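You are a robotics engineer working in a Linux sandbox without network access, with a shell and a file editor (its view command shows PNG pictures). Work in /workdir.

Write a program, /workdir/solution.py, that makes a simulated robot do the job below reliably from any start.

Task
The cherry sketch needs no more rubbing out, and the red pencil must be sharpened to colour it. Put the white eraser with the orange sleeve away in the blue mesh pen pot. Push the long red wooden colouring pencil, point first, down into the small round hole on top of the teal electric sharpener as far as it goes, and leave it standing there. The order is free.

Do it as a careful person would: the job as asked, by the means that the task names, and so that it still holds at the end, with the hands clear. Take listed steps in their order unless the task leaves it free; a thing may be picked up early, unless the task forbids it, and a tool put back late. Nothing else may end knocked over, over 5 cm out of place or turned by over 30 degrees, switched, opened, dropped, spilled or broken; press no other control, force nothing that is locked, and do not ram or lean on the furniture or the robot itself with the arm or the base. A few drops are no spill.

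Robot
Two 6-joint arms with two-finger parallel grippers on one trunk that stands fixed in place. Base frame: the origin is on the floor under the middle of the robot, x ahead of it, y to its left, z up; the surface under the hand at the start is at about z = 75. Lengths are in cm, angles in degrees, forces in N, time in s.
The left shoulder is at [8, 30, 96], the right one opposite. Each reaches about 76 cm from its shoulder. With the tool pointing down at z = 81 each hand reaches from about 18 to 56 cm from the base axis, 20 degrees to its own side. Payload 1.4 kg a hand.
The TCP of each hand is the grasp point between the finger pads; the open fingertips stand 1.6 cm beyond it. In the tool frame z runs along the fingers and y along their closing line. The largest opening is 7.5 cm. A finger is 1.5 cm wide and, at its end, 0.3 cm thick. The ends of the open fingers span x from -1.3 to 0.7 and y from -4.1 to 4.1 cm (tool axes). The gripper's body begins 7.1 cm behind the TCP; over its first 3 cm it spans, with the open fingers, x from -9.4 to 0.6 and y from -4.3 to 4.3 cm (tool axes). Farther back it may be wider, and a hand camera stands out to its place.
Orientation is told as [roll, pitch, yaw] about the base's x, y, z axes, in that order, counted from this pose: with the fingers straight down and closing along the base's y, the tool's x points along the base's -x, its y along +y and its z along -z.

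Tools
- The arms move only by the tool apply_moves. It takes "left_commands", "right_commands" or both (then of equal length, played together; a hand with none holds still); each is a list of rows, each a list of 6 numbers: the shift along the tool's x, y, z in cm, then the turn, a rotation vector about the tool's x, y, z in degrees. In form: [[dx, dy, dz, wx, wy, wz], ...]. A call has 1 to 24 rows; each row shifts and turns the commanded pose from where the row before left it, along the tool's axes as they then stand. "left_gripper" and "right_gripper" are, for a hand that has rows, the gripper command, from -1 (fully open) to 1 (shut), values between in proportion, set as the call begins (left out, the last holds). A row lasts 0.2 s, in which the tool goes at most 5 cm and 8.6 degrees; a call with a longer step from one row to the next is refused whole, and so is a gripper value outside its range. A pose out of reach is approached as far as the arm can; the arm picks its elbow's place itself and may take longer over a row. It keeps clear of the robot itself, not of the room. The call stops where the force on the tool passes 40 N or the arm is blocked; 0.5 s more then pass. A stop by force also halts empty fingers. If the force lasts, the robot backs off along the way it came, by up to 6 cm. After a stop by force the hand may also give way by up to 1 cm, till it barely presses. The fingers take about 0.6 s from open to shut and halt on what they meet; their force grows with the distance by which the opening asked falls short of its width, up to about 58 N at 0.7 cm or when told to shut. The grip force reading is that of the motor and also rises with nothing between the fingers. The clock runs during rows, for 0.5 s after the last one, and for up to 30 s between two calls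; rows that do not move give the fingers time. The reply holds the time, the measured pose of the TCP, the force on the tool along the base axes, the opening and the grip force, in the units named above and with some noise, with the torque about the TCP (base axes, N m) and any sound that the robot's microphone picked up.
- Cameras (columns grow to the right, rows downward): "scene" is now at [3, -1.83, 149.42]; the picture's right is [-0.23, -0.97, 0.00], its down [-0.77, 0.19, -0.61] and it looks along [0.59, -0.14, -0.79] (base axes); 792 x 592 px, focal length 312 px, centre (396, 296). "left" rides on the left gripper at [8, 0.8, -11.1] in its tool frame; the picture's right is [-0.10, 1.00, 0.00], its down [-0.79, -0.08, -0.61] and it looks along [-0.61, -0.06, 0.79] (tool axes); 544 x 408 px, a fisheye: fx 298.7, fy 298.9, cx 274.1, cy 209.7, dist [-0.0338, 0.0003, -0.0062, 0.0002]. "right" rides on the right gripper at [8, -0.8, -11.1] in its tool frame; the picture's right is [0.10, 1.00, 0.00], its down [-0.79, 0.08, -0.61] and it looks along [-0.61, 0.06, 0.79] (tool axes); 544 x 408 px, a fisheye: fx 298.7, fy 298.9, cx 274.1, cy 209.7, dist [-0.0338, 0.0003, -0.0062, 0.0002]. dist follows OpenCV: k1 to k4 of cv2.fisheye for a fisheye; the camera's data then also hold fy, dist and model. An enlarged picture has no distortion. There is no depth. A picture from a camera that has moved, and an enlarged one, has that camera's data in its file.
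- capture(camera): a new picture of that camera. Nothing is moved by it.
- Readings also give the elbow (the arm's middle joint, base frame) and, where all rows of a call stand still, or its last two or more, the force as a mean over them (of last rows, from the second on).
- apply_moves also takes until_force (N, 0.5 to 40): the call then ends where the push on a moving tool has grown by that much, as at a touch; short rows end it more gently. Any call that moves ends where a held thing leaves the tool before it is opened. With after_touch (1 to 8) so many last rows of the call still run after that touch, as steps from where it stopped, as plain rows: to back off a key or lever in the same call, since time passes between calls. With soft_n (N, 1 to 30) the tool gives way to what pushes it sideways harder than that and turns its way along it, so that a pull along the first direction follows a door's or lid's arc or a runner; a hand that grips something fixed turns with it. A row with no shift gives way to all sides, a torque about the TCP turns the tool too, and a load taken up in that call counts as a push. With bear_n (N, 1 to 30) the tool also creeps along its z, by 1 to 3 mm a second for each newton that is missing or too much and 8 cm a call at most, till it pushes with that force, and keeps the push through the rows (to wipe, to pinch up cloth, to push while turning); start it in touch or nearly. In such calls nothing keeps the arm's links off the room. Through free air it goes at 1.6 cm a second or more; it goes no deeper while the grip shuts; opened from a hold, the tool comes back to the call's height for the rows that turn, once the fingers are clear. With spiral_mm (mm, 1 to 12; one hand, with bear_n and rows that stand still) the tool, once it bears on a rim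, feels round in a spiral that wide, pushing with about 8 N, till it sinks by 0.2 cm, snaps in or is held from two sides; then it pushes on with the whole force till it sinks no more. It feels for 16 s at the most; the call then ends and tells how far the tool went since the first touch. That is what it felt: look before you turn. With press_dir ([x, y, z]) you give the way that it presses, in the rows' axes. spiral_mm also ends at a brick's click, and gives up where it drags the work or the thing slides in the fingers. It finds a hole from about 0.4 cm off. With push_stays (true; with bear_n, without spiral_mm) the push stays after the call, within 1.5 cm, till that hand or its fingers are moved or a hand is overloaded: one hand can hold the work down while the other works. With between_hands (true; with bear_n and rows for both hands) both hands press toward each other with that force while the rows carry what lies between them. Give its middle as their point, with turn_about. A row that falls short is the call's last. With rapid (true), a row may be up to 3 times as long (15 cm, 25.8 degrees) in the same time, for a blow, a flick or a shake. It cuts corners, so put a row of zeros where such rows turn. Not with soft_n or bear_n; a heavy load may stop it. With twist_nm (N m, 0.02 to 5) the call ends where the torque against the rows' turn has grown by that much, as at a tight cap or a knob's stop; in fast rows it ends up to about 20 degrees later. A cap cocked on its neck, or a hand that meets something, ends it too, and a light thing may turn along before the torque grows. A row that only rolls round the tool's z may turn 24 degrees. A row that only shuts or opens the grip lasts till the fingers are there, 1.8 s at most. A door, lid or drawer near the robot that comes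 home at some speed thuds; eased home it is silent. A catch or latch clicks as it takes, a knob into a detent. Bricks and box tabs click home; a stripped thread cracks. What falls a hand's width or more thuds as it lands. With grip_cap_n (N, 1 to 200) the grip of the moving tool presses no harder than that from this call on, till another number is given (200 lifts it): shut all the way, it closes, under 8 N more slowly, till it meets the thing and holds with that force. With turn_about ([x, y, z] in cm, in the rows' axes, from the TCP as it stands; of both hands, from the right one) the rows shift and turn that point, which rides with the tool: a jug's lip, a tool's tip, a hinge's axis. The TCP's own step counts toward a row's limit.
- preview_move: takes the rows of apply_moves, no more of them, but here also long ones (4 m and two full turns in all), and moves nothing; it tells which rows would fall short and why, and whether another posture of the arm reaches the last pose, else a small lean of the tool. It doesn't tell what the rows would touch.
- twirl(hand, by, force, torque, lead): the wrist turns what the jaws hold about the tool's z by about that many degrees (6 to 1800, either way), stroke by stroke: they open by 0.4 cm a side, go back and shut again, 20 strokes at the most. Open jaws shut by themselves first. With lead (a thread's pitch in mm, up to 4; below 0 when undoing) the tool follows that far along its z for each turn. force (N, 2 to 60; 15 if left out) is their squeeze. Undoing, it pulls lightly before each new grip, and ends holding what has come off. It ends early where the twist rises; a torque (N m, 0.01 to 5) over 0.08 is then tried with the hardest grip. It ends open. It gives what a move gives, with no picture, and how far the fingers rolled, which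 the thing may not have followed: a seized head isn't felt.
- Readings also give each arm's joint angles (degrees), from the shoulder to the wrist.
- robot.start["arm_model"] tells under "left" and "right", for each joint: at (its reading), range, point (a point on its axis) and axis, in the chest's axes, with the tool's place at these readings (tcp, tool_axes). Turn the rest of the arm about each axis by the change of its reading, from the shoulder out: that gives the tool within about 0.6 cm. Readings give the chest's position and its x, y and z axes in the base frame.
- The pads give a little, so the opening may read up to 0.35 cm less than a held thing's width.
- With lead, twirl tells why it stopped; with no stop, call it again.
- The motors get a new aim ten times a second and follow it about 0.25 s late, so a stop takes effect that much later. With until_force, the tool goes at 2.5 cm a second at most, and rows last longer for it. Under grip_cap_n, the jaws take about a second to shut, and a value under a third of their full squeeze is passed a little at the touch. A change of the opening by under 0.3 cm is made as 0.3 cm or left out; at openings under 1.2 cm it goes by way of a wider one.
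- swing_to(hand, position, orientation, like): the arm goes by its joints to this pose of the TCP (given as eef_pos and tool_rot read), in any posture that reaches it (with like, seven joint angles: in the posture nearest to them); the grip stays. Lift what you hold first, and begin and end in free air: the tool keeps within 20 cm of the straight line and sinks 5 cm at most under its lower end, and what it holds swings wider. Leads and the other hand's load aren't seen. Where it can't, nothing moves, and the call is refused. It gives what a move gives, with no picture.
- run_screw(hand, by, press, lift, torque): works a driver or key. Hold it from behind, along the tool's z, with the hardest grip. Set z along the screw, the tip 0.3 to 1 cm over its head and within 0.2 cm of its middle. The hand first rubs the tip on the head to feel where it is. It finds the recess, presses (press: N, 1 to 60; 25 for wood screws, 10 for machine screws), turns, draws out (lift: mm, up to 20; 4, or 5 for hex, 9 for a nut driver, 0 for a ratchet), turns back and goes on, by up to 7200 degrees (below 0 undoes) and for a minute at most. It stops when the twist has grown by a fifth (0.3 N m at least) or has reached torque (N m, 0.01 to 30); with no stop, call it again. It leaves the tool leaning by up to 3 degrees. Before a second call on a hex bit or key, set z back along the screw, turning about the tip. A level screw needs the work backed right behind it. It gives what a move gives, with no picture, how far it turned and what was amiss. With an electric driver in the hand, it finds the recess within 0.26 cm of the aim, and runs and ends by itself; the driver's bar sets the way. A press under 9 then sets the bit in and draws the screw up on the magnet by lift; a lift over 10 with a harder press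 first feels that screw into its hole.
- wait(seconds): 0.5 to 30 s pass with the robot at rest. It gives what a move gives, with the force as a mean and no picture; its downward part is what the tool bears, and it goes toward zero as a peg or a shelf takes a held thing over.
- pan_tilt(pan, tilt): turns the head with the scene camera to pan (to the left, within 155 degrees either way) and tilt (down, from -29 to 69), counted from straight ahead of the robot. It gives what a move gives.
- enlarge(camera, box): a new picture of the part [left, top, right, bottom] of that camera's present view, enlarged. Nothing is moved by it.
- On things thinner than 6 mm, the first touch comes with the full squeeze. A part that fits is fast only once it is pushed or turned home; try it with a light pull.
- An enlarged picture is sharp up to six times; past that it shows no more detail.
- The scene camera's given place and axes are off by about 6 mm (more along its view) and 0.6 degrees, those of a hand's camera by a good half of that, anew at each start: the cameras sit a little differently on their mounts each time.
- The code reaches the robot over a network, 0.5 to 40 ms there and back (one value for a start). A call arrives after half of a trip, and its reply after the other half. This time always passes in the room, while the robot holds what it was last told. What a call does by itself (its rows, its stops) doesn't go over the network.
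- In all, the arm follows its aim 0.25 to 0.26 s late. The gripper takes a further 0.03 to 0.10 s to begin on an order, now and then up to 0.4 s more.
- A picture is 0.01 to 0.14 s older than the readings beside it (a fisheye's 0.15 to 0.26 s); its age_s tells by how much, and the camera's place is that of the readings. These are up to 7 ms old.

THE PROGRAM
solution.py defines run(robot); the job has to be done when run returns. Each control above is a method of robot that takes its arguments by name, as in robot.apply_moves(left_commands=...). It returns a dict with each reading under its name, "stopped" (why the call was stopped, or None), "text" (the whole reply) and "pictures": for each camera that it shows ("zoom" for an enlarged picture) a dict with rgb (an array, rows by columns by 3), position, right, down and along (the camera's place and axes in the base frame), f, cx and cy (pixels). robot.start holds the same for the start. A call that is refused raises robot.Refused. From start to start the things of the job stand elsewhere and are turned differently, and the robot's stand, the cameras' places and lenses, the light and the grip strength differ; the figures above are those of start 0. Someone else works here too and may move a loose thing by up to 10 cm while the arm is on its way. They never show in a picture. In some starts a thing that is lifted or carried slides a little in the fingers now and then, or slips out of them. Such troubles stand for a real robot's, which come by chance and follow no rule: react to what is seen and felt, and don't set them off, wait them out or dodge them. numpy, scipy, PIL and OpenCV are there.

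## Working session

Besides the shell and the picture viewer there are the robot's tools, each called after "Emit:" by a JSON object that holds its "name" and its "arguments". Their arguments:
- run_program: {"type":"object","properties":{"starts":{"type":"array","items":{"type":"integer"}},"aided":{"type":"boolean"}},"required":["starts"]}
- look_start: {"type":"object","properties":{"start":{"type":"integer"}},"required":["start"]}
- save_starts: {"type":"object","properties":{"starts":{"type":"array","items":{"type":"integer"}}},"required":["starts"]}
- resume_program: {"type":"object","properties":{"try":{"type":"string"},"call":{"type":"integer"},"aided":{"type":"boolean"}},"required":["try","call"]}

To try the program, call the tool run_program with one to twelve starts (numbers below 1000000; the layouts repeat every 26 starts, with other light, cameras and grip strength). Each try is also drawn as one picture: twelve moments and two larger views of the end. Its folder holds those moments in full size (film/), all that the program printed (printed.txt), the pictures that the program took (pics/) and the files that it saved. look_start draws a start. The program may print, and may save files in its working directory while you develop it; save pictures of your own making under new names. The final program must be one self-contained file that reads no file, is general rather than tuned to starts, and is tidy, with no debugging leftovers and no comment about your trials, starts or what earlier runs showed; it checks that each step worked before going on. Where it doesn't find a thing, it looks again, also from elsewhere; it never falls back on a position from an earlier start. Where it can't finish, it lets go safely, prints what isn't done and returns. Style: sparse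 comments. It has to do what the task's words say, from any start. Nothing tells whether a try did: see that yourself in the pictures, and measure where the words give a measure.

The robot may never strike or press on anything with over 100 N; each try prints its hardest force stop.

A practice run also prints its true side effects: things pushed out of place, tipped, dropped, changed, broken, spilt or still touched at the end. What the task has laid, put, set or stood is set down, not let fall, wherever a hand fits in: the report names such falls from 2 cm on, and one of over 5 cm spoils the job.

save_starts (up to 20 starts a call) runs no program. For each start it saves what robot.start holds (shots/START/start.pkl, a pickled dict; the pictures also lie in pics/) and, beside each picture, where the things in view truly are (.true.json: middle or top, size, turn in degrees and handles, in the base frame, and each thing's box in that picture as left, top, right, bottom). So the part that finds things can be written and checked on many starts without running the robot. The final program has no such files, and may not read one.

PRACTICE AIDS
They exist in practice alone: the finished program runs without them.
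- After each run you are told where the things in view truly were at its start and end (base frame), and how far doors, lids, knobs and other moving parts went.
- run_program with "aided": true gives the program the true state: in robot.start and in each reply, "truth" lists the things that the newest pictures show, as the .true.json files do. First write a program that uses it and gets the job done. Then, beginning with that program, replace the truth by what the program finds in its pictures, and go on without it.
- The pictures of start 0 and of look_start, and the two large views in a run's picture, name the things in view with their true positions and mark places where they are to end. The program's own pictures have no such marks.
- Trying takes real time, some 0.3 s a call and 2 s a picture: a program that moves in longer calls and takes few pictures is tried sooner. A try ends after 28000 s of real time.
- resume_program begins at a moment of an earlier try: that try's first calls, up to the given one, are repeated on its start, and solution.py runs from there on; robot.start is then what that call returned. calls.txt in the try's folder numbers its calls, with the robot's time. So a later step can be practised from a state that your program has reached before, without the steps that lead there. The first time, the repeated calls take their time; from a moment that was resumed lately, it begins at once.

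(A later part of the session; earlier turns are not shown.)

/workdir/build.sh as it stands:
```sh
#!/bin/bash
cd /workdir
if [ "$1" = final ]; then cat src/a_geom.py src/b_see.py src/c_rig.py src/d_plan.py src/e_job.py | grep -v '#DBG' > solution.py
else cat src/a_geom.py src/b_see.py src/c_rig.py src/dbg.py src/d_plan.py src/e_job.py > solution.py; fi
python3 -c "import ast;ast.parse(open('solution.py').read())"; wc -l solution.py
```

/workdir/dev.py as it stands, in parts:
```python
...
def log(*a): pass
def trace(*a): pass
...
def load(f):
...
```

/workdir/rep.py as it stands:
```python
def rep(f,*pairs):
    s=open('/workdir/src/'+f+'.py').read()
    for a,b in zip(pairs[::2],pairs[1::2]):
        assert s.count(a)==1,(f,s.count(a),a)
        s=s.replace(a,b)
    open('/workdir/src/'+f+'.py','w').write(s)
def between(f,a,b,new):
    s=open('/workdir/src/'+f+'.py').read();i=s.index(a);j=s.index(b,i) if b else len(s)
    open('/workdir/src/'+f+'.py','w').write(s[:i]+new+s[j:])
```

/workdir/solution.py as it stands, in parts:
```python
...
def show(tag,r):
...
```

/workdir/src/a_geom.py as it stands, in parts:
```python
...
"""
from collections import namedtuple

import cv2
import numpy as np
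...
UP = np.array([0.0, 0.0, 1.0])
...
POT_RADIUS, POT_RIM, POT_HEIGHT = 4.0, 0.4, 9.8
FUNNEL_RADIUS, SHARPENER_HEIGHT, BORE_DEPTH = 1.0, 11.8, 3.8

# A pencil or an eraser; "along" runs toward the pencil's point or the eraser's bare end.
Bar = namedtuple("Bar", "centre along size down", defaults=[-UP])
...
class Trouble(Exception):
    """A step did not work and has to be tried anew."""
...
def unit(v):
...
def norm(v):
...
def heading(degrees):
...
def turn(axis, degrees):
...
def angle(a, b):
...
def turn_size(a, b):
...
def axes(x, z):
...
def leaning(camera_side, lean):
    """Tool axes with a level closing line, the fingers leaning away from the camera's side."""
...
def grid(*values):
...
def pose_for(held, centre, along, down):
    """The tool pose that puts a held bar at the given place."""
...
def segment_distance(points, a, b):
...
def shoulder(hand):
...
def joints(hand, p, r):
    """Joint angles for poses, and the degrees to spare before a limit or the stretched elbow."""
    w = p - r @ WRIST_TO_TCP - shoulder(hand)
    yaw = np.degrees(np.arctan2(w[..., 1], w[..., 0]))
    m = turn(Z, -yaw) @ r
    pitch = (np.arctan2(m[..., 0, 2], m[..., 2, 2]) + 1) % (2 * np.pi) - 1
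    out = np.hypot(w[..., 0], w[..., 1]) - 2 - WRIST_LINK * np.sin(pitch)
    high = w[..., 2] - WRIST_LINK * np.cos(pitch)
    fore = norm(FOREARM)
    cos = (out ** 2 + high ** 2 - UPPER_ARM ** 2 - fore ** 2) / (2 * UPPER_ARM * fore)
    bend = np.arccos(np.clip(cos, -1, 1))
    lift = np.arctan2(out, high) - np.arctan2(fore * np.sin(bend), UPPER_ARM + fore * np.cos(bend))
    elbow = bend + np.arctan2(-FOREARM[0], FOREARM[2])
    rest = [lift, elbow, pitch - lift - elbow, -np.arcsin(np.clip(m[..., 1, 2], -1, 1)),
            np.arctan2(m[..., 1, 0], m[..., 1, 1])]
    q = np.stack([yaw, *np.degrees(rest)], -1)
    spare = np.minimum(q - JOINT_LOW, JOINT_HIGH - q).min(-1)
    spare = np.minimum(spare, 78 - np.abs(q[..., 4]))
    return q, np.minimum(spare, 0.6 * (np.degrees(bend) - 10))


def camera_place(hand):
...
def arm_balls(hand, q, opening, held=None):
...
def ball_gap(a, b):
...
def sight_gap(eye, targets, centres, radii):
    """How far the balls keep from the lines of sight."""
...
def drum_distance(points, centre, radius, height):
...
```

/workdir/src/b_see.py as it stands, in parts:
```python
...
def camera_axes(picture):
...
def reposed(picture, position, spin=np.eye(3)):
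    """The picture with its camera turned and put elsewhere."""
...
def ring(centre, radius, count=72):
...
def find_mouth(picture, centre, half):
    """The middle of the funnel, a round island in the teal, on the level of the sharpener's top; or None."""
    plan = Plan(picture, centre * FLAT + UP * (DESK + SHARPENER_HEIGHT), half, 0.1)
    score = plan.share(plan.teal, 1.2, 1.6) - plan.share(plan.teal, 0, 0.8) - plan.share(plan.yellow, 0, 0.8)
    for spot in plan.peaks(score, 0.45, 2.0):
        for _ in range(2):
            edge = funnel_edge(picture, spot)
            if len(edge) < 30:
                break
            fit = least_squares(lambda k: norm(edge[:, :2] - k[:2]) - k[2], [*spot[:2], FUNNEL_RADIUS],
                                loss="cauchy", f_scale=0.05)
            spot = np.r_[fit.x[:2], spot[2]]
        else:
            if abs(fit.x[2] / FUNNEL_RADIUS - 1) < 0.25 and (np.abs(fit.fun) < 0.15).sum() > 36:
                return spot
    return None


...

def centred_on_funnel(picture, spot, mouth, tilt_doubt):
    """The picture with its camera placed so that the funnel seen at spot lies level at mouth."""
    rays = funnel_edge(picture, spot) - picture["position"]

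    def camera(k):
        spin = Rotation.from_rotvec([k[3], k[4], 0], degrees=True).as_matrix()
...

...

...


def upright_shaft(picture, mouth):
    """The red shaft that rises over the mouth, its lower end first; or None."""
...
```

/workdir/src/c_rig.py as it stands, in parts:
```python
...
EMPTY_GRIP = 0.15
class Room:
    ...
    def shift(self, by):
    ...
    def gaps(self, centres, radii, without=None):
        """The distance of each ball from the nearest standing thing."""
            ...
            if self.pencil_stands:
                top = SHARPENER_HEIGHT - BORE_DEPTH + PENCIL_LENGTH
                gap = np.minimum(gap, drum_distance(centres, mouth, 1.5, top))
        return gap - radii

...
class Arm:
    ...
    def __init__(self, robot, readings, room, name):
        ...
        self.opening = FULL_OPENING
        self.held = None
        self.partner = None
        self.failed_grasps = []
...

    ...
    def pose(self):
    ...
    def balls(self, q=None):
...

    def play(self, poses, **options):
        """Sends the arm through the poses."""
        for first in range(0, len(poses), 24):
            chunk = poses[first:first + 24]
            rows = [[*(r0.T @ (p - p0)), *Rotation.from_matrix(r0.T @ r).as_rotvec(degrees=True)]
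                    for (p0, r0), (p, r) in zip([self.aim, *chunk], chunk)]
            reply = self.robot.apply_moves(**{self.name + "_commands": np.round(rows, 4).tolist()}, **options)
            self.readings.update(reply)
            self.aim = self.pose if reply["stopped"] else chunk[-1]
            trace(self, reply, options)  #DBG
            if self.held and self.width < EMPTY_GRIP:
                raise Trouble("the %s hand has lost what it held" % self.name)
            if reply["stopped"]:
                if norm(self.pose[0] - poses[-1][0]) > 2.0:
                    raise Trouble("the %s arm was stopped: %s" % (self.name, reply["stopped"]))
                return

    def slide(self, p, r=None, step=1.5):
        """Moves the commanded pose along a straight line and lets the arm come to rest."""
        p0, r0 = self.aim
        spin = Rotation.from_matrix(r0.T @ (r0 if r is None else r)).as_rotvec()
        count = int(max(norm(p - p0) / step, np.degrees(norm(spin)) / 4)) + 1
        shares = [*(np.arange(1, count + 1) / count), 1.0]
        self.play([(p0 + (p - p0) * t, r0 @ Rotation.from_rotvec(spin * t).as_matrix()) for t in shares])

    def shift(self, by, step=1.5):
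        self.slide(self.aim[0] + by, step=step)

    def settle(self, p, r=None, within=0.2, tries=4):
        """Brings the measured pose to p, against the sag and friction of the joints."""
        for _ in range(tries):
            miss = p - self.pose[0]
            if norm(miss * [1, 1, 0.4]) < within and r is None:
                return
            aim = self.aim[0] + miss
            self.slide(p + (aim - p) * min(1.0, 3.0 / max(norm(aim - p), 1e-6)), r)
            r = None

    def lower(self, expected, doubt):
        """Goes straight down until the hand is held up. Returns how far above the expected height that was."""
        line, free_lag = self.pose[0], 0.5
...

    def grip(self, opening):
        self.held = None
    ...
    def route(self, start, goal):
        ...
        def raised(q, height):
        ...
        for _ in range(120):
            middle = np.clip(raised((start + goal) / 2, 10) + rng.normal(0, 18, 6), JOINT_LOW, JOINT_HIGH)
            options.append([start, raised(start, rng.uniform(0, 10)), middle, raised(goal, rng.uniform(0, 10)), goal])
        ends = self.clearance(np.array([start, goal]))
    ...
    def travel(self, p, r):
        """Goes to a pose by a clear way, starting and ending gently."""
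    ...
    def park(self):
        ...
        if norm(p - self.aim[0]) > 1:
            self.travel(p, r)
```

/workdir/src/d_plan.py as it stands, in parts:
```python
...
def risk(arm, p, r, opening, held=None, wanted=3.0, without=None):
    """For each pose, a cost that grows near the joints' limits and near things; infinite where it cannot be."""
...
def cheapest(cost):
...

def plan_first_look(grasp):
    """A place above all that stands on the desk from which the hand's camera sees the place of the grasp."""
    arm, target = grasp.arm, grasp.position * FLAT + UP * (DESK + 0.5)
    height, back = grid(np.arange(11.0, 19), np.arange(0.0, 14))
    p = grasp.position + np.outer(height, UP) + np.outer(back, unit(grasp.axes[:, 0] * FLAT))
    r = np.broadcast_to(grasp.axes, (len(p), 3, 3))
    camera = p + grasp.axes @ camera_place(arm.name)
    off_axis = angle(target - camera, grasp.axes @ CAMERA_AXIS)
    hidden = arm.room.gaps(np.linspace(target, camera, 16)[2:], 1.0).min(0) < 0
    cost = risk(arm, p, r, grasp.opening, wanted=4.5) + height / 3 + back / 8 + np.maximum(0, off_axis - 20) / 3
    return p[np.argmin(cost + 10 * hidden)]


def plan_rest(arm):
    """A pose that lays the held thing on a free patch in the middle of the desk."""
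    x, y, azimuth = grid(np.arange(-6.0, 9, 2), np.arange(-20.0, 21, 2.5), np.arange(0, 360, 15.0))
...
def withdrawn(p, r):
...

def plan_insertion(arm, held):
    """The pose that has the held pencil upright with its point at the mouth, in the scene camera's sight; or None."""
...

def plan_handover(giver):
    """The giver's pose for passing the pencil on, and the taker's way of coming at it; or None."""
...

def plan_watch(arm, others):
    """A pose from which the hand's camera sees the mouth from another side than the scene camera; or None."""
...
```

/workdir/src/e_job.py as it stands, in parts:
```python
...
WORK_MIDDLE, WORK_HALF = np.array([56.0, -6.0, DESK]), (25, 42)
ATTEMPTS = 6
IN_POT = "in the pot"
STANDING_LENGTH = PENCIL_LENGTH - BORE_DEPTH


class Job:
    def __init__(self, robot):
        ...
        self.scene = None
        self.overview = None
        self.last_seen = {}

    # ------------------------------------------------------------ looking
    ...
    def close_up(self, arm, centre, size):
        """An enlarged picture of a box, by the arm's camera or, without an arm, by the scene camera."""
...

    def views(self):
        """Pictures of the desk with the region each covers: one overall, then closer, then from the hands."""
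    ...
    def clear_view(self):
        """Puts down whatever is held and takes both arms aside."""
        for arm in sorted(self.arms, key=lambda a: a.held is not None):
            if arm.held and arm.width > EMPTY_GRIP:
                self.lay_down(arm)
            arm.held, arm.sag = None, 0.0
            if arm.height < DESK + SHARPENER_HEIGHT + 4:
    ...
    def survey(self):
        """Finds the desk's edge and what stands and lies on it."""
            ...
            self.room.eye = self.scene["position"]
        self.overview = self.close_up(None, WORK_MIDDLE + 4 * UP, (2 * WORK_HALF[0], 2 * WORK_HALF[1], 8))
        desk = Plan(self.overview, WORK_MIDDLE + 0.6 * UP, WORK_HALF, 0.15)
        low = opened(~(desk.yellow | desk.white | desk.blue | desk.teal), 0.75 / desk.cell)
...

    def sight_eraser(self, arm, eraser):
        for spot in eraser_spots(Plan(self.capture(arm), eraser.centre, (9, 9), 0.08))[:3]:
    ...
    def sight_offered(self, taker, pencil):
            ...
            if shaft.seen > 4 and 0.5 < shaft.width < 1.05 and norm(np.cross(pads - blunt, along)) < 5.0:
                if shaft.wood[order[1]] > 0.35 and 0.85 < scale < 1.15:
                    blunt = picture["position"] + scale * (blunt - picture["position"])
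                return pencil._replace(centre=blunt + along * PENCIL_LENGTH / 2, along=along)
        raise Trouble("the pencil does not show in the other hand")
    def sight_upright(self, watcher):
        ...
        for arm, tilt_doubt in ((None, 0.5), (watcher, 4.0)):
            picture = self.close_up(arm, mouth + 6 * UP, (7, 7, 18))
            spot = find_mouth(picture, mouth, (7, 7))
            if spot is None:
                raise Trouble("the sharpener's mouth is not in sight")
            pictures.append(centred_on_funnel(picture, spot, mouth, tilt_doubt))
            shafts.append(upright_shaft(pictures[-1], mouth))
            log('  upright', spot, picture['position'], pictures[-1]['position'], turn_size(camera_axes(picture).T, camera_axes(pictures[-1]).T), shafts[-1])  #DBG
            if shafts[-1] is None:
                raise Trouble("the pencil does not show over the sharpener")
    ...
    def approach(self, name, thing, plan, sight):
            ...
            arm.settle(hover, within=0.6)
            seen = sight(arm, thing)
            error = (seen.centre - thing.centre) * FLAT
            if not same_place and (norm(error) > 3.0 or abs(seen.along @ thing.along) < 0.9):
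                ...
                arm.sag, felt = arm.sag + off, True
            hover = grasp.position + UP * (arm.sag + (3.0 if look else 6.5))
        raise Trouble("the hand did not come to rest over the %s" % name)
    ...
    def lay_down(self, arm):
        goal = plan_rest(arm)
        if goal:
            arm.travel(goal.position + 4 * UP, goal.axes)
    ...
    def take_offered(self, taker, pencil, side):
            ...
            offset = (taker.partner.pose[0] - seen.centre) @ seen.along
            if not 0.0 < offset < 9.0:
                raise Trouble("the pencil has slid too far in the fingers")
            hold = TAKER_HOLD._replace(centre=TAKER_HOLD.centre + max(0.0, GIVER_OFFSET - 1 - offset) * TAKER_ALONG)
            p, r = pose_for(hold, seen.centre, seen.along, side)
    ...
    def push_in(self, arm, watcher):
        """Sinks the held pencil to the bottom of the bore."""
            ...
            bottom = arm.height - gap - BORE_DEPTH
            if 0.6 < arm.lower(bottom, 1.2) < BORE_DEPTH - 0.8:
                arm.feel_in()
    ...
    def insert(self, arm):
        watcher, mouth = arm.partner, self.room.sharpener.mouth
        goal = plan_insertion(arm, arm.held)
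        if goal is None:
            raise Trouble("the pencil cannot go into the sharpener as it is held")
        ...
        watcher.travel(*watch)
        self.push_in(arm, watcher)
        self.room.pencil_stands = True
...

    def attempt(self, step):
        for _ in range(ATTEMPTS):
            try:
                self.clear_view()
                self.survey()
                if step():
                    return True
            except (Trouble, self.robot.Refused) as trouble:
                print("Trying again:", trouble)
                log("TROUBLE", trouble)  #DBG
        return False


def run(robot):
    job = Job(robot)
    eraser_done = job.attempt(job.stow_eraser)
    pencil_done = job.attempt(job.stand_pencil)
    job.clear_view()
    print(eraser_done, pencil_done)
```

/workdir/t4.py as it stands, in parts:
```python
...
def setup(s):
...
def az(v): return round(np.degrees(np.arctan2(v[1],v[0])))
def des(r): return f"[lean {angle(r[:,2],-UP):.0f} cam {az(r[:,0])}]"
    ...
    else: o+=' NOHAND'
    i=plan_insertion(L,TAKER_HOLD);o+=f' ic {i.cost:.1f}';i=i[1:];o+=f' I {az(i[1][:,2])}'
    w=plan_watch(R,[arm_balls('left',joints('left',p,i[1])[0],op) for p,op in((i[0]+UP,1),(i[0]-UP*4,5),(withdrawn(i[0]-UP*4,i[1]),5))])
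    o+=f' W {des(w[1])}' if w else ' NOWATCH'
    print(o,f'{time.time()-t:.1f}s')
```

```bash
cd /workdir && python3 - <<'E'
from rep import *
rep('a_geom',
"""    spare = np.minimum(q - JOINT_LOW, JOINT_HIGH - q).min(-1)
    spare = np.minimum(spare, 78 - np.abs(q[..., 4]))
    return q, np.minimum(spare, 0.6 * (np.degrees(bend) - 10))
""",
"""    bend = np.maximum(np.degrees(bend), 1e-3)
    wrist_pitch = JOINT_HIGH[3] - np.abs(q[..., 3]) - np.minimum(400 / bend, 14)
    spare = np.minimum(q - JOINT_LOW, JOINT_HIGH - q).min(-1)
    return q, np.minimum.reduce([spare, wrist_pitch, 78 - np.abs(q[..., 4]), 0.6 * (bend - 18)])
""",
"from collections import namedtuple\n","from collections import namedtuple\nfrom contextlib import suppress\n")
between('c_rig','    def play(self','    def shift(self, by, step','''    def play(self, poses, **options):
        """Sends the arm through the poses."""
        for first in range(0, len(poses), 24):
            chunk = poses[first:first + 24]
            rows = [[*(r0.T @ (p - p0)), *Rotation.from_matrix(r0.T @ r).as_rotvec(degrees=True)]
                    for (p0, r0), (p, r) in zip([self.aim, *chunk], chunk)]
            reply = self.robot.apply_moves(**{self.name + "_commands": np.round(rows, 4).tolist()}, **options)
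            self.readings.update(reply)
            self.aim = chunk[-1]
            trace(self, reply, options)  #DBG
            fell_short = reply["stopped"] or "out of reach" in reply["text"]
            if fell_short:
                self.relax()
            if self.held and self.width < EMPTY_GRIP:
                raise Trouble("the %s hand has lost what it held" % self.name)
            if fell_short:
                if norm(self.pose[0] - poses[-1][0]) > 2.0:
                    raise Trouble("the %s arm did not get where it was sent" % self.name)
                return

    def relax(self):
        """Makes the pose that the arm is in its commanded pose."""
        self.aim = self.pose
        position, orientation, like = (self.readings[self.name + k] for k in ("_eef_pos", "_tool_rot", "_joint angles"))
        with suppress(self.robot.Refused):
            self.readings.update(self.robot.swing_to(hand=self.name, position=position, orientation=orientation,
                                                     like=like))
            log('   relax', self.name, self.pose[0] - self.aim[0])  #DBG

    def slide(self, p, r=None, step=1.5):
        """Moves the commanded pose along a straight line, as far as the joints allow, and lets the arm come to rest."""
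        p0, r0 = self.aim
        spin = Rotation.from_matrix(r0.T @ (r0 if r is None else r)).as_rotvec()
        shares = np.linspace(0, 1, 41)
        spare = joints(self.name, p0 + np.outer(shares, p - p0),
                       r0 @ Rotation.from_rotvec(np.outer(shares, spin)).as_matrix())[1]
        share = shares[np.minimum.accumulate(spare) > min(-3.0, spare[0] - 0.3)][-1]
        if share < 1: log('   slide clipped', share, spare[0])  #DBG
        count = int(share * max(norm(p - p0) / step, np.degrees(norm(spin)) / 4)) + 1
        shares = [*(share * np.arange(1, count + 1) / count), share]
        self.play([(p0 + (p - p0) * t, r0 @ Rotation.from_rotvec(spin * t).as_matrix()) for t in shares])

''')
between('c_rig','    def settle(self','    def grip(self','''    def settle(self, p, within, tries=4):
        """Brings the measured pose to p, against the sag and friction of the joints."""
        for _ in range(tries):
            miss = p - self.pose[0]
            if norm(miss * [1, 1, 0.4]) < within:
                return
            lead = self.aim[0] + miss - p
            self.slide(p + lead * min(1.0, 2.2 / max(norm(lead), 1e-6)))

    def lower(self, expected, doubt, wary=0.0):
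        """Goes straight down until the hand is held up, with care from doubt + wary above the expected height on.

        Returns how far above the expected height the hand stopped.
        """
        line, free_lag = self.pose[0], 0.5
        for _ in range(20):
            before = self.height
            if before < expected - doubt - 0.5:
                break
            step = np.clip(before - expected - wary - 0.8, 0.7, 1.6)
            free = self.lag < free_lag + 0.4
            self.shift(0.6 * free * (line - self.pose[0]) * FLAT - UP * step, 0.6)
            press = 1.1 if self.height < expected + doubt + wary else 1.8
            if before - self.height > 0.7 * step:
                free_lag = max(0.5, self.lag)
            elif before - self.height < 0.25 and self.lag > free_lag + press or self.lag > 4:
                break
        self.shift(UP * max(0.0, self.lag - free_lag - 0.3))
        log('   lower: off', round(self.height - expected, 2))  #DBG
        return self.height - expected

    def feel_in(self):
        """Pushes the held pencil down while feeling round for the way in."""
        rows, down = {self.name + "_commands": [[0.0] * 6] * 3}, (-self.aim[1][2]).round(3).tolist()
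        self.readings.update(self.robot.apply_moves(**rows, bear_n=10, spiral_mm=6, press_dir=down))
        trace(self, self.readings, {})  #DBG
        self.relax()

''')
rep('c_rig',
"""            middle = np.clip(raised((start + goal) / 2, 10) + rng.normal(0, 18, 6), JOINT_LOW, JOINT_HIGH)
""","""            middle = raised((start + goal) / 2, 10) + rng.normal(0, 18, 6)
            middle = np.clip(middle, JOINT_LOW + [10, 10, 45, 18, 18, 10], JOINT_HIGH - 18)
""",
"""            self.travel(p, r)""","""            self.travel(p, r)
        if norm(self.pose[0] - self.aim[0]) > 2:
            self.relax()""")
between('d_plan','def plan_first_look','def plan_rest','''def plan_first_look(grasp):
    """A place above all that stands on the desk from which the hand's camera sees the place of the grasp."""
    arm, target = grasp.arm, grasp.position * FLAT + UP * (DESK + 0.5)
    height, back, inward = grid(np.arange(6.0, 19), np.arange(0.0, 14), np.arange(0.0, 11, 2))
    p = grasp.position + np.outer(height, UP) + np.outer(back, unit(grasp.axes[:, 0] * FLAT))
    p += np.outer(inward, unit((shoulder(arm.name) - target) * FLAT))
    r = np.broadcast_to(grasp.axes, (len(p), 3, 3))
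    camera = p + grasp.axes @ camera_place(arm.name)
    off_axis = angle(target - camera, grasp.axes @ CAMERA_AXIS)
    hidden = arm.room.gaps(np.linspace(target, camera, 16)[2:], 1.0).min(0) < 0
    cost = risk(arm, p, r, grasp.opening, wanted=4.5) + np.maximum(height / 3, 15 - height) + back / 8 + inward / 5
    return p[np.argmin(cost + np.maximum(0, off_axis - 20) / 3 + 10 * hidden)]


''')
rep('b_see',"if len(edge) < 30:","if len(edge) < 24:","(np.abs(fit.fun) < 0.15).sum() > 36:","(np.abs(fit.fun) < 0.15).sum() > max(22, 0.7 * len(edge)):")
rep('b_see','''def centred_on_funnel(picture, spot, mouth, tilt_doubt):
    """The picture with its camera placed so that the funnel seen at spot lies level at mouth."""
    rays''','''def centred_on_funnel(picture, mouth, tilt_doubt):
    """The picture with its camera placed so that the funnel in it lies level at mouth; or None."""
    across = unit(np.cross(UP, mouth - picture["position"]))
    for pitch in np.array([0, -0.8, 0.8, -1.6, 1.6]) * tilt_doubt:
        pitched = reposed(picture, picture["position"], turn(across, pitch))
        spot = find_mouth(pitched, mouth, (6, 6))
        if spot is not None:
            break
    else:
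        return None
    picture = pitched
    rays''')
rep('e_job','''            picture = self.close_up(arm, mouth + 6 * UP, (7, 7, 18))
            spot = find_mouth(picture, mouth, (7, 7))
            if spot is None:
                raise Trouble("the sharpener's mouth is not in sight")
            pictures.append(centred_on_funnel(picture, spot, mouth, tilt_doubt))
            shafts.append(upright_shaft(pictures[-1], mouth))
            log('  upright', spot, picture['position'], pictures[-1]['position'], turn_size(camera_axes(picture).T, camera_axes(pictures[-1]).T), shafts[-1])  #DBG
''','''            pictures.append(centred_on_funnel(self.close_up(arm, mouth + 6 * UP, (8, 8, 20)), mouth, tilt_doubt))
            if pictures[-1] is None:
                raise Trouble("the sharpener's mouth is not in sight")
            shafts.append(upright_shaft(pictures[-1], mouth))
            log('  upright', pictures[-1]['position'], shafts[-1])  #DBG
''',
"arm.sag + (3.0 if look else 6.5)","arm.sag + (3.0 if look else 6.0)",
"if 0.6 < arm.lower(bottom, 1.2) < BORE_DEPTH - 0.8:","if 0.6 < arm.lower(bottom, 1.2, 2.0) < BORE_DEPTH - 0.8:",
'''                if shaft.wood[order[1]] > 0.35 and 0.85 < scale < 1.15:
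                    blunt = picture["position"] + scale * (blunt - picture["position"])
''','''                if shaft.wood[order[1]] > 0.35 and scale > 1.15:
                    blunt = front - PAINTED_LENGTH * along
                elif shaft.wood[order[1]] > 0.35 and scale > 0.85:
                    blunt = picture["position"] + scale * (blunt - picture["position"])
''',
"            if not 0.0 < offset < 9.0:\n","            if look and not 0.0 < offset < 9.0:\n",
"max(0.0, GIVER_OFFSET - 1 - offset) * TAKER_ALONG","np.clip(GIVER_OFFSET - 1 - offset, 0, 3.3) * TAKER_ALONG")
E
python3 t4.py; cat > t9.py <<'E'
from dev import *
for f,m,d in (('runs/010_start46/pics/229_zoom.png',[56.69,15.13,86.8],4),('runs/010_start44/pics/406_zoom.png',[49.27,13.32,86.8],4),('runs/010_start47/pics/173_zoom.png',[54.01,17.7,86.8],.5)):
    pic=load(f);m=np.array(m);c=centred_on_funnel(pic,m,d);print(pic['position'],c['position'],turn_size(camera_axes(pic).T,camera_axes(c).T),upright_shaft(c,m))
E
python3 t9.py
```

```text
0 E r 1.4 [lean 10 cam -176] op 5.5 rel [lean 20 cam -170] d 3.6 1.4s | P r 2.1 [lean 15 cam 180] op 3.6 0.2s H [53. -5. 88.] -90 45 ic 0.0 I -50 W [lean 51 cam -104] 1.7s
1 E r 2.0 [lean 20 cam -167] op 5.5 rel [lean 20 cam 180] d 3.6 1.0s | P r 2.3 [lean 25 cam 180] op 3.6 0.1s H [53.  2. 85.] -105 30 ic 0.0 I -20 NOWATCH 1.6s
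2 E r 1.5 [lean 20 cam -139] op 5.5 rel [lean 20 cam 180] d 3.6 1.1s | P r 3.7 [lean 40 cam 180] op 3.6 0.1s H [53. -5. 88.] -135 30 ic 0.0 I -60 W [lean 51 cam -96] 1.3s
3 E r 2.1 [lean 20 cam 179] op 5.5 rel [lean 20 cam 180] d 3.6 0.6s | P r 5.4 [lean 45 cam 180] op 3.6 0.1s H [53. -5. 88.] -135 30 ic 0.5 I -60 W [lean 43 cam -88] 1.1s
4 E r 4.2 [lean 40 cam 137] op 5.5 rel [lean 15 cam -160] d 2.7 1.2s | P r 3.1 [lean 35 cam 180] op 3.6 0.1s H [53.  2. 88.] -135 30 ic 0.0 I -50 W [lean 51 cam -104] 1.4s
5 E r 6.7 [lean 45 cam 130] op 5.5 rel [lean 15 cam -170] d 2.7 0.6s | P r 2.2 [lean 20 cam 180] op 3.6 0.1s H [53.  2. 88.] -135 45 ic 0.0 I -40 W [lean 51 cam -96] 1.6s
6 E r 5.5 [lean 15 cam -151] op 5.5 rel [lean 20 cam -160] d 3.6 1.2s | P r 2.0 [lean 15 cam 180] op 3.6 0.2s H [53. -5. 85.] -90 30 ic 0.0 I -50 W [lean 51 cam -112] 1.6s
7 E r 1.9 [lean 25 cam -171] op 5.5 rel [lean 20 cam -170] d 3.6 1.1s | P r 2.4 [lean 10 cam 180] op 3.6 0.2s H [49. -5. 85.] -90 15 ic 0.4 I -40 W [lean 51 cam -88] 1.5s
8 E r 2.3 [lean 10 cam 154] op 5.5 rel [lean 35 cam 170] d 2.0 1.0s | P r 2.1 [lean 20 cam 180] op 3.6 0.1s H [53. -5. 85.] -120 30 ic 0.0 I -50 W [lean 51 cam -96] 1.6s
9 E r 7.9 [lean 45 cam -110] op 5.5 rel [lean 15 cam -170] d 2.7 0.6s | P r 3.1 [lean 35 cam 180] op 3.6 0.1s H [53. -5. 85.] -120 0 ic 0.0 I -40 W [lean 51 cam -112] 1.5s
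10 E r 3.6 [lean 25 cam -149] op 5.5 rel [lean 20 cam 180] d 3.6 0.7s | P r 2.3 [lean 20 cam 180] op 3.6 0.2s H [53. -5. 88.] -135 45 ic 0.0 I -50 W [lean 51 cam -96] 1.7s
11 E r 6.7 [lean 14 cam -56] op 5.5 rel [lean 30 cam -170] d 2.3 1.1s | P r 3.2 [lean 35 cam 180] op 3.6 0.1s H [49. -5. 85.] -90 15 ic 0.1 I -40 W [lean 51 cam -104] 1.6s
12 E r 1.6 [lean 0 cam -98] op 5.5 rel [lean 25 cam 170] d 2.7 1.3s | P r 2.3 [lean 25 cam 180] op 3.6 0.2s H [53. -5. 85.] -120 30 ic 0.0 I -40 W [lean 51 cam -112] 1.8s
13 E r 11.2 [lean 51 cam 157] op 5.5 rel [lean 35 cam 170] d 2.3 0.6s | P r 2.4 [lean 25 cam 180] op 3.6 0.2s H [53. -5. 85.] -120 30 ic 0.1 I -40 W [lean 51 cam -96] 1.7s
14 E r 1.7 [lean 25 cam 158] op 5.5 rel [lean 20 cam -170] d 3.6 1.2s | P r 2.3 [lean 25 cam 180] op 3.6 0.2s H [53.  2. 85.] -135 30 ic 0.0 I -50 W [lean 51 cam -96] 1.7s
15 E r 1.7 [lean 25 cam -128] op 5.5 rel [lean 20 cam 180] d 3.6 1.3s | P r 3.1 [lean 35 cam 180] op 3.6 0.1s H [53.  2. 85.] -90 15 ic 0.0 I -30 W [lean 51 cam -112] 1.5s
16 E r 9.6 [lean 33 cam -128] op 5.5 rel [lean 40 cam -160] d 1.3 1.0s | P r 3.1 [lean 35 cam 180] op 3.6 0.1s H [49. -5. 85.] -90 15 ic 0.0 I -50 W [lean 51 cam -104] 1.5s
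17 E r 12.0 [lean 47 cam -83] op 5.5 rel [lean 20 cam -170] d 3.0 0.6s | P r 2.1 [lean 20 cam 180] op 3.6 0.2s H [49. -5. 85.] -105 30 ic 0.0 I -50 W [lean 51 cam -104] 1.7s
18 E r 2.1 [lean 0 cam -57] op 5.5 rel [lean 25 cam -170] d 2.7 1.3s | P r 3.2 [lean 30 cam 180] op 3.6 0.2s H [53. -5. 88.] -135 30 ic 0.1 I -50 W [lean 51 cam -88] 1.7s
19 E r 1.3 [lean 10 cam 173] op 5.5 rel [lean 20 cam 180] d 3.6 1.2s | P r 2.0 [lean 10 cam 180] op 3.6 0.2s H [53. -5. 85.] -120 30 ic 0.0 I -60 W [lean 51 cam -104] 1.5s
20 E r 5.1 [lean 45 cam 145] op 5.5 rel [lean 15 cam 180] d 2.7 0.6s | P r 2.3 [lean 25 cam 180] op 3.6 0.1s H [53. -5. 85.] -135 30 ic 0.0 I -50 W [lean 51 cam -104] 1.2s
21 E r 3.6 [lean 35 cam 159] op 5.5 rel [lean 20 cam -170] d 3.6 0.9s | P r 3.1 [lean 35 cam 180] op 3.6 0.1s H [53. -5. 88.] -90 30 ic 0.0 I -60 W [lean 51 cam -104] 1.1s
22 E r 1.9 [lean 5 cam -46] op 5.5 rel [lean 25 cam -170] d 2.7 0.9s | P r 2.3 [lean 25 cam 180] op 3.6 0.1s H [53.  2. 85.] -135 30 ic 0.0 I -50 W [lean 51 cam -96] 1.2s
23 E r 4.6 [lean 25 cam -104] op 5.5 rel [lean 35 cam -170] d 3.0 0.8s | P r 3.5 [lean 30 cam 180] op 3.6 0.1s H [53. -5. 85.] -135 30 ic 0.0 I -60 W [lean 51 cam -96] 1.1s
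24 E r 1.3 [lean 15 cam -128] op 5.5 rel [lean 20 cam 170] d 3.6 0.8s | P r 2.0 [lean 15 cam 180] op 3.6 0.1s H [53. -5. 85.] -75 30 ic 0.0 I -60 W [lean 51 cam -104] 1.2s
25 E r 1.5 [lean 20 cam -155] op 5.5 rel [lean 20 cam 180] d 3.6 0.8s | P r 2.3 [lean 25 cam 180] op 3.6 0.1s H [53. -5. 85.] -135 30 ic 0.0 I -40 W [lean 51 cam -104] 1.2s
[50.45 -8.38 98.2 ] [51.07 -7.58 98.  ] 5.616917643851664 Shaft(ends=array([[ 56.11,  15.27,  92.19],
       [ 56.15,  15.26, 100.19]]), width=np.float64(0.75), seen=np.float64(8.05), wood=array([1., 0.]))
[49.51 -9.37 97.44] [49.77 -9.52 97.07] 6.116139299487527 Shaft(ends=array([[47.33, 13.28, 91.61],
       [48.16, 13.3 , 98.26]]), width=np.float64(0.7000000000000001), seen=np.float64(6.65), wood=array([1., 0.]))
[  3.03  -0.66 149.22] [  3.45  -0.4  149.26] 0.29038331161826286 Shaft(ends=array([[ 53.99,  17.74,  85.8 ],
       [ 53.57,  18.94, 100.44]]), width=np.float64(0.8), seen=np.float64(13.100000000000001), wood=array([ 0. , -0.5]))
```

```bash
cd /workdir && python3 - <<'E'
from rep import *
between('d_plan','def plan_insertion','def plan_handover','''def insertion_goals(arm, held):
    """Poses that have the held pencil upright with its point at the mouth, in the scene camera's sight; best first."""
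    mouth = arm.room.sharpener.mouth
    p, r = pose_for(held, mouth + UP * PENCIL_LENGTH / 2, -UP, heading(np.arange(0, 360, 10.0)))
    deep = p - BORE_DEPTH * UP
    cost = risk(arm, p + 4 * UP, r, 1.0) + risk(arm, deep - UP, r, 5.0) + risk(arm, withdrawn(deep, r), r, 5.0)
    good = np.isfinite(cost)
    if good.any():
        q, spare = joints(arm.name, p[good] + UP, r[good])
        seen = sight_gap(arm.room.eye, [mouth, mouth + 4 * UP, mouth + 7 * UP], *arm_balls(arm.name, q, 1.0))
        cost[good] += np.where(seen > 0.3, 2 * np.maximum(0, 2 - seen), np.inf) + np.maximum(0, 30 - spare) / 15
    return [Goal(cost[k], p[k], r[k]) for k in cheapest(cost)]


def plan_insertion(arm, held):
    return next(iter(insertion_goals(arm, held)), None)


''')
between('d_plan','def plan_watch',None,'''def plan_watch(arm, goal):
    """A pose from which the hand's camera sees the other hand insert, from another side than the scene camera."""
    mouth, eye, inserter = arm.room.sharpener.mouth, arm.room.eye, arm.partner.name
    deep = goal.position - BORE_DEPTH * UP
    others = [arm_balls(inserter, joints(inserter, p, goal.axes)[0], 5.0)
              for p in (goal.position + UP, deep, withdrawn(deep, goal.axes))]
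    azimuth, rise, distance, swing = grid(np.arange(0, 360, 8.0), (24, 32, 40, 48), (27, 32, 38), (-22, -8, 0, 8, 22))
    camera = mouth + distance[:, None] * (heading(azimuth) * np.cos(np.radians(rise))[:, None]
                                          + np.outer(np.sin(np.radians(rise)), UP))
    r = leaning(heading(azimuth + swing), 75.0 - rise)
    p = camera - r @ camera_place(arm.name)
    alike = np.abs(heading(azimuth) @ unit((eye - mouth) * FLAT))
    cost = np.where(alike < 0.8, 8 * alike ** 2, np.inf) + ((rise - 34) / 8) ** 2 + (swing / 15) ** 2 + distance / 10
    cost += risk(arm, p, r, FULL_OPENING, wanted=5)
    low = [mouth, mouth + 4 * UP, mouth + 7 * UP]
    whole = low + [mouth + STANDING_LENGTH * UP]
    for k in cheapest(cost):
        centres, radii = own = arm_balls(arm.name, joints(arm.name, p[k], r[k])[0], FULL_OPENING)
        if (min(ball_gap(own, other) for other in others) > 4.5 and segment_distance(centres, *whole[::3]).min() > 8
                and sight_gap(eye, whole, *own) > 1.5 and sight_gap(camera[k], low, *others[0]) > 1.2
                and sight_gap(camera[k], whole, centres[:FINGER_BALLS], radii[:FINGER_BALLS]) > 1.0):
            return Goal(cost[k], p[k], r[k])
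    return None


def plan_watched_insertion(arm):
    """The poses of the inserting hand and of the watching hand; or None."""
    pairs = [(goal, plan_watch(arm.partner, goal)) for goal in insertion_goals(arm, arm.held)[:6]]
    return min((pair for pair in pairs if pair[1]), key=lambda pair: pair[0].cost + pair[1].cost / 2, default=None)
''')
rep('a_geom','FUNNEL_RADIUS, SHARPENER_HEIGHT, BORE_DEPTH = 1.0, 11.8, 3.8\n','FUNNEL_RADIUS, SHARPENER_HEIGHT, BORE_DEPTH = 1.0, 11.8, 3.8\nSTANDING_LENGTH = PENCIL_LENGTH - BORE_DEPTH\n')
rep('c_rig','top = SHARPENER_HEIGHT - BORE_DEPTH + PENCIL_LENGTH\n                gap = np.minimum(gap, drum_distance(centres, mouth, 1.5, top))','gap = np.minimum(gap, drum_distance(centres, mouth, 1.5, SHARPENER_HEIGHT + STANDING_LENGTH))')
rep('e_job','STANDING_LENGTH = PENCIL_LENGTH - BORE_DEPTH\n','')
between('e_job','        goal = plan_insertion(arm, arm.held)\n        if goal is None:','        self.push_in(arm, watcher)','''        poses = plan_watched_insertion(arm)
        if poses is None:
            raise Trouble("the pencil cannot go into the sharpener as it is held")
        goal, watch = poses
        arm.travel(goal.position + 4 * UP, goal.axes)
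        watcher.grip(FULL_OPENING)
        watcher.travel(watch.position, watch.axes)
''')
s=open('t4.py').read()
i=s.index("    i=plan_insertion(L");j=s.index("    print(o,")
s=s[:i]+"""    L.held=TAKER_HOLD;i,w=plan_watched_insertion(L);o+=f' I {i.cost:.1f} {az(i.axes[:,2])} W {w.cost:.1f} {des(w.axes)}'
"""+s[j:]
open('t4.py','w').write(s)
E
python3 t4.py | sed 's/^\([0-9]*\) .* I /\1 I /'
```

```text
0 I 0.0 -50 W 6.4 [lean 51 cam -104] 1.9sTraceback (most recent call last):
  File "/workdir/t4.py", line 26, in <module>
    L.held=TAKER_HOLD;i,w=plan_watched_insertion(L);o+=f' I {i.cost:.1f} {az(i.axes[:,2])} W {w.cost:.1f} {des(w.axes)}'
                      ^^^
TypeError: cannot unpack non-iterable NoneType object
```

```bash
cd /workdir && cat > t10.py <<'E'
from t4 import *
L,R,room,e,pc=setup(1);print(room.sharpener,room.pot)
for g in insertion_goals(L,TAKER_HOLD):
    w=plan_watch(R,g);print(round(g.cost,1),az(g.axes[:,2]),w and (round(w.cost,1),des(w.axes),w.position))
for s in range(26):
    L,R,room,e,pc=setup(s);print(s,room.sharpener.mouth[:2],room.pot[:2],end='; ')
E
python3 t10.py
```

```text
Sharpener(mouth=array([61.8, 26.9, 86.8]), facing=array([0.72, 0.69, 0.  ])) [ 58.5 -30.5  84.8]
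0.0 -20 None
0.1 -30 None
0.4 -40 None
0.9 10 None
1.2 -10 None
1.6 -50 None
1.6 0 None
1.7 40 None
3.1 20 None
6.3 50 None
0 [55.4 16. ] [ 40.7 -21.3]; 1 [61.8 26.9] [ 58.5 -30.5]; 2 [53.5 15.4] [ 48.3 -26.3]; 3 [45.8  8.4] [ 52.3 -27.9]; 4 [55.7 26.2] [ 51.9 -15.4]; 5 [49.5 17.2] [ 50.4 -19.9]; 6 [57.4 17.5] [ 42.8 -16.7]; 7 [42.8 21.3] [ 47.7 -21.7]; 8 [52.3 17.4] [ 62.4 -40.8]; 9 [58.8 23.4] [ 51.5 -21. ]; 10 [51.3 11.8] [ 43.2 -30.6]; 11 [58.6  9.6] [ 60.4 -21.4]; 12 [59.  20.5] [ 50.1 -33.9]; 13 [46.4 23.7] [ 62.6 -38.6]; 14 [51.  20.6] [ 47.  -25.8]; 15 [59.  28.2] [ 48.1 -27.8]; 16 [52.7 27.3] [ 61.4 -10. ]; 17 [56.5 18.1] [ 53.7 -21.7]; 18 [49.7 13.2] [ 50.9 -22.2]; 19 [53.9 17.1] [ 52.5 -31.3]; 20 [56.8 15.3] [ 50.1 -32.4]; 21 [54.4 18. ] [ 42.1 -26.1]; 22 [48.9 26. ] [ 55.  -20.1]; 23 [53.4 12.8] [ 61.5 -21.9]; 24 [54.8 19.7] [ 55.5 -37.7]; 25 [57.8 13.6] [ 50.6 -29.2]; 
```

```bash
cd /workdir && python3 - <<'E'
from rep import *
rep('d_plan','''    azimuth, rise, distance, swing = grid(np.arange(0, 360, 8.0), (24, 32, 40, 48), (27, 32, 38), (-22, -8, 0, 8, 22))
''','''    azimuth, rise, distance, swing, nod = grid(np.arange(0, 360, 8.0), (20, 24, 28, 34, 42), (27, 32, 38, 45, 52),
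                                               (-22, -8, 0, 8, 22), (0, 12))
''','r = leaning(heading(azimuth + swing), 75.0 - rise)','r = leaning(heading(azimuth + swing), 75.0 - rise + nod)',
'cost += risk(arm, p, r, FULL_OPENING, wanted=5)\n    low','cost += nod / 12 + risk(arm, p, r, FULL_OPENING, wanted=5)\n    low',
'    for k in cheapest(cost):\n        centres, radii = own','    for k in cheapest(cost)[:400]:\n        centres, radii = own')
E
cat > t10.py <<'E'
from t4 import *
for s in range(26):
  for d in ([0,0,0],[6,7,0]):
    L,R,room,e,pc=setup(s);L.held=TAKER_HOLD;room.sharpener=room.sharpener._replace(mouth=room.sharpener.mouth+d)
    t=time.time();a=plan_watched_insertion(L)
    if not a: print(s,d,'NONE',plan_insertion(L,TAKER_HOLD) is None);continue
    i,w=a;c=w.position+w.axes@camera_place('right')-room.sharpener.mouth
    print(s,f'I {i.cost:.1f} {az(i.axes[:,2])} W {w.cost:.1f} {des(w.axes)} d {norm(c):.0f} rise {90-angle(c,UP):.0f} {time.time()-t:.1f}',end=' | ' if not d[0] else '\n')
E
python3 t10.py
```

```text
0 I 0.0 -50 W 6.4 [lean 59 cam -104] d 27 rise 28 0.8 | 0 I 0.1 -30 W 9.6 [lean 63 cam -112] d 32 rise 24 0.4
1 I 0.0 -20 W 10.3 [lean 51 cam -112] d 45 rise 24 0.3 | 1 I 1.5 10 W 13.9 [lean 67 cam -112] d 52 rise 20 0.1
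2 I 0.0 -60 W 5.8 [lean 59 cam -104] d 27 rise 28 0.8 | 2 I 0.0 -30 W 9.1 [lean 47 cam -112] d 45 rise 28 0.5
3 I 0.5 -60 W 3.5 [lean 47 cam -88] d 27 rise 28 1.0 | 3 I 0.0 -50 W 5.5 [lean 59 cam -96] d 27 rise 28 0.8
4 I 0.0 -50 W 9.1 [lean 63 cam -104] d 32 rise 24 0.5 | 4 I 0.1 -20 W 11.7 [lean 51 cam -112] d 52 rise 24 0.2
5 I 0.0 -40 W 5.3 [lean 47 cam -96] d 32 rise 28 0.8 | 5 I 0.0 -50 W 8.5 [lean 59 cam -104] d 38 rise 28 0.5
6 I 0.0 -50 W 7.2 [lean 59 cam -104] d 32 rise 28 0.6 | 6 I 0.3 -20 W 10.2 [lean 63 cam -112] d 38 rise 24 0.3
7 I 0.4 -50 W 4.8 [lean 47 cam -88] d 27 rise 28 0.8 | 7 I 0.0 -50 W 8.4 [lean 59 cam -96] d 38 rise 28 0.6
8 I 0.0 -50 W 5.7 [lean 59 cam -96] d 27 rise 28 0.8 | 8 I 0.0 -30 W 9.2 [lean 47 cam -112] d 45 rise 28 0.5
9 I 0.0 -30 W 9.0 [lean 47 cam -112] d 45 rise 28 0.4 | 9 I 0.5 -20 W 11.9 [lean 63 cam -112] d 45 rise 24 0.2
10 I 0.1 -60 W 4.2 [lean 47 cam -96] d 27 rise 28 0.8 | 10 I 0.0 -50 W 7.6 [lean 63 cam -104] d 27 rise 24 0.6
11 I 0.1 -40 W 5.6 [lean 59 cam -104] d 27 rise 28 0.8 | 11 I 0.6 -30 W 8.9 [lean 63 cam -112] d 32 rise 24 0.5
12 I 0.0 -30 W 8.3 [lean 63 cam -104] d 32 rise 24 0.5 | 12 I 0.5 -20 W 11.2 [lean 63 cam -112] d 45 rise 24 0.3
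13 I 0.1 -40 W 6.3 [lean 47 cam -96] d 32 rise 28 0.7 | 13 I 0.0 -50 W 9.6 [lean 59 cam -104] d 38 rise 28 0.4
14 I 0.0 -50 W 6.5 [lean 59 cam -96] d 27 rise 28 0.7 | 14 I 0.0 -30 W 9.8 [lean 51 cam -104] d 45 rise 24 0.4
15 I 0.0 -20 W 10.5 [lean 63 cam -104] d 45 rise 24 0.4 | 15 I 0.5 -10 W 12.7 [lean 63 cam -112] d 52 rise 24 0.2
16 I 0.0 -50 W 8.9 [lean 47 cam -104] d 45 rise 28 0.5 | 16 I 0.0 -20 W 11.8 [lean 63 cam -104] d 52 rise 24 0.2
17 I 0.0 -50 W 7.1 [lean 59 cam -104] d 32 rise 28 0.7 | 17 I 0.1 -20 W 10.0 [lean 51 cam -112] d 45 rise 24 0.4
18 I 0.2 -60 W 4.4 [lean 47 cam -96] d 27 rise 28 0.9 | 18 I 0.0 -50 W 7.4 [lean 59 cam -104] d 32 rise 28 0.6
19 I 0.0 -60 W 6.1 [lean 47 cam -104] d 32 rise 28 0.7 | 19 I 0.0 -30 W 9.4 [lean 59 cam -112] d 38 rise 28 0.4
20 I 0.0 -50 W 6.4 [lean 59 cam -104] d 27 rise 28 0.6 | 20 I 0.3 -30 W 9.7 [lean 59 cam -112] d 45 rise 28 0.4
21 I 0.0 -60 W 6.7 [lean 59 cam -104] d 27 rise 28 0.6 | 21 I 0.0 -30 W 9.9 [lean 63 cam -112] d 32 rise 24 0.4
22 I 0.0 -50 W 7.5 [lean 59 cam -96] d 32 rise 28 0.6 | 22 I 0.0 -30 W 10.6 [lean 63 cam -104] d 38 rise 24 0.3
23 I 0.0 -60 W 5.2 [lean 59 cam -96] d 27 rise 28 0.8 | 23 I 0.0 -30 W 8.2 [lean 63 cam -104] d 32 rise 24 0.5
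24 I 0.0 -60 W 7.2 [lean 59 cam -104] d 27 rise 28 0.6 | 24 I 0.0 -20 W 10.3 [lean 59 cam -112] d 45 rise 28 0.3
25 I 0.0 -40 W 6.5 [lean 59 cam -104] d 27 rise 28 0.7 | 25 I 0.4 -30 W 9.5 [lean 51 cam -112] d 45 rise 24 0.4
```

```bash
cd /workdir && grep -H "^orange in pot" runs/0{08,09,10}_*/log.txt | awk '{print $1,$NF}' | sed 's/runs.//; s/.log.txt:orange//' | uniq | tr '\n' ';'; echo; grep -n "slid too far" -B4 runs/010_start46/log.txt | cut -c1-220 | grep -v " mv"
```

```text
008_start41 0.00;008_start42 0.00;008_start43 0.00;008_start44 0.00;008_start44 5.51;008_start45 0.00;008_start45 4.36;008_start46 0.00;010_start41 0.00;010_start41 3.99;010_start42 0.00;010_start42 4.44;010_start43 0.00;010_start44 0.00;010_start44 5.93;010_start46 0.00;010_start46 4.79;010_start47 0.00;010_start47 2.73;
116-  sight offered ([58.41 -10.29 78.53 55.55 -0.50 84.85] 0.65 7.55 [1.00 0.00]) 3.31 8.31 1.28
119:TROUBLE the pencil has slid too far in the fingers
--
170-  sight offered ([57.93 -11.03 77.17 55.32 -1.10 83.38] 0.65 8.20 [0.71 -0.29]) 2.94 7.51 1.28
173:TROUBLE the pencil has slid too far in the fingersgrep: runs/009_*/log.txt: No such file or directory
```

```bash
cd /workdir && python3 - <<'E'
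from rep import *
rep('b_see','spot = find_mouth(pitched, mouth, (6, 6))','spot = find_mouth(pitched, mouth, (8, 8))')
rep('e_job','self.close_up(arm, mouth + 6 * UP, (8, 8, 20))','self.close_up(arm, mouth + 5 * UP, (8, 8, 24))',
'        self.overview = None\n','        self.overview = None\n        self.landmarks = []\n',
'''            if arm.held and arm.width > EMPTY_GRIP:
                self.lay_down(arm)
''','''            if arm.shut and arm.width > EMPTY_GRIP:
                self.lay_down(arm)
''',
'''        self.overview = self.close_up(None, WORK_MIDDLE + 4 * UP, (2 * WORK_HALF[0], 2 * WORK_HALF[1], 8))
''','''        self.overview = self.take_overview()
        self.landmarks = [(finder, finder(self.overview, WORK_MIDDLE, WORK_HALF)) for finder in (find_pot, find_mouth)]
''',
'''    def views(self):''','''    def take_overview(self):
        return self.close_up(None, WORK_MIDDLE + 4 * UP, (2 * WORK_HALF[0], 2 * WORK_HALF[1], 8))

    def views(self):''',
'''    def sight_eraser(self''','''    def check_landmarks(self, arm, trusting):
        """Makes sure that pot and sharpener stand where the survey found them, as far as the arm lets them show."""
        picture = self.take_overview()
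        for finder, before in self.landmarks:
            if before is not None:
                now = finder(picture, WORK_MIDDLE, WORK_HALF)
                hidden = trusting or sight_gap(self.room.eye, ring(before, 3.0, 8), *arm.balls()) < 3
                if not hidden if now is None else norm(now - before) > 1.5:
                    log('landmark', before, now)  #DBG
                    raise Trouble("the pen pot or the sharpener has been moved")

    def sight_eraser(self''',
'''            seen = sight(arm, thing)
            error''','''            if look < 2:
                self.check_landmarks(arm, same_place)
            seen = sight(arm, thing)
            error''',
'''        goal = plan_rest(arm)
        if goal:''','''        goal = arm.held and plan_rest(arm)
        if goal:''')
between('e_job','    def attempt(self',None,'''    def attempt(self, step):
        """Repeats a step, each time from a fresh look at the desk, until it reports that its aim is met."""
        for _ in range(ATTEMPTS):
            try:
                self.clear_view()
                self.survey()
                if step():
                    return True
            except (Trouble, self.robot.Refused) as trouble:
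                print("Starting over:", trouble)
                log("TROUBLE", trouble)  #DBG
        return False

    def leave(self):
        for _ in range(3):
            with suppress(Trouble, self.robot.Refused):
                return self.clear_view()
        print("Not done: the arms could not be taken aside.")


def run(robot):
    job = Job(robot)
    steps = {"the eraser is not in the pen pot": job.stow_eraser,
             "the red pencil does not stand in the sharpener": job.stand_pencil}
    for _ in range(2):
        faults = [fault for fault, step in steps.items() if not job.attempt(step)]
    job.leave()
    print("Not done: %s." % " and ".join(faults) if faults else "Done.")
''')
rep('c_rig','        self.held = None\n        self.partner','        self.shut = False\n        self.held = None\n        self.partner',
'''        self.held = None
        self.play([self.aim] * 4''','''        self.held, self.shut = None, opening == 0
        self.play([self.aim] * 4''')
E
./build.sh
```

```text
1602 solution.py
```

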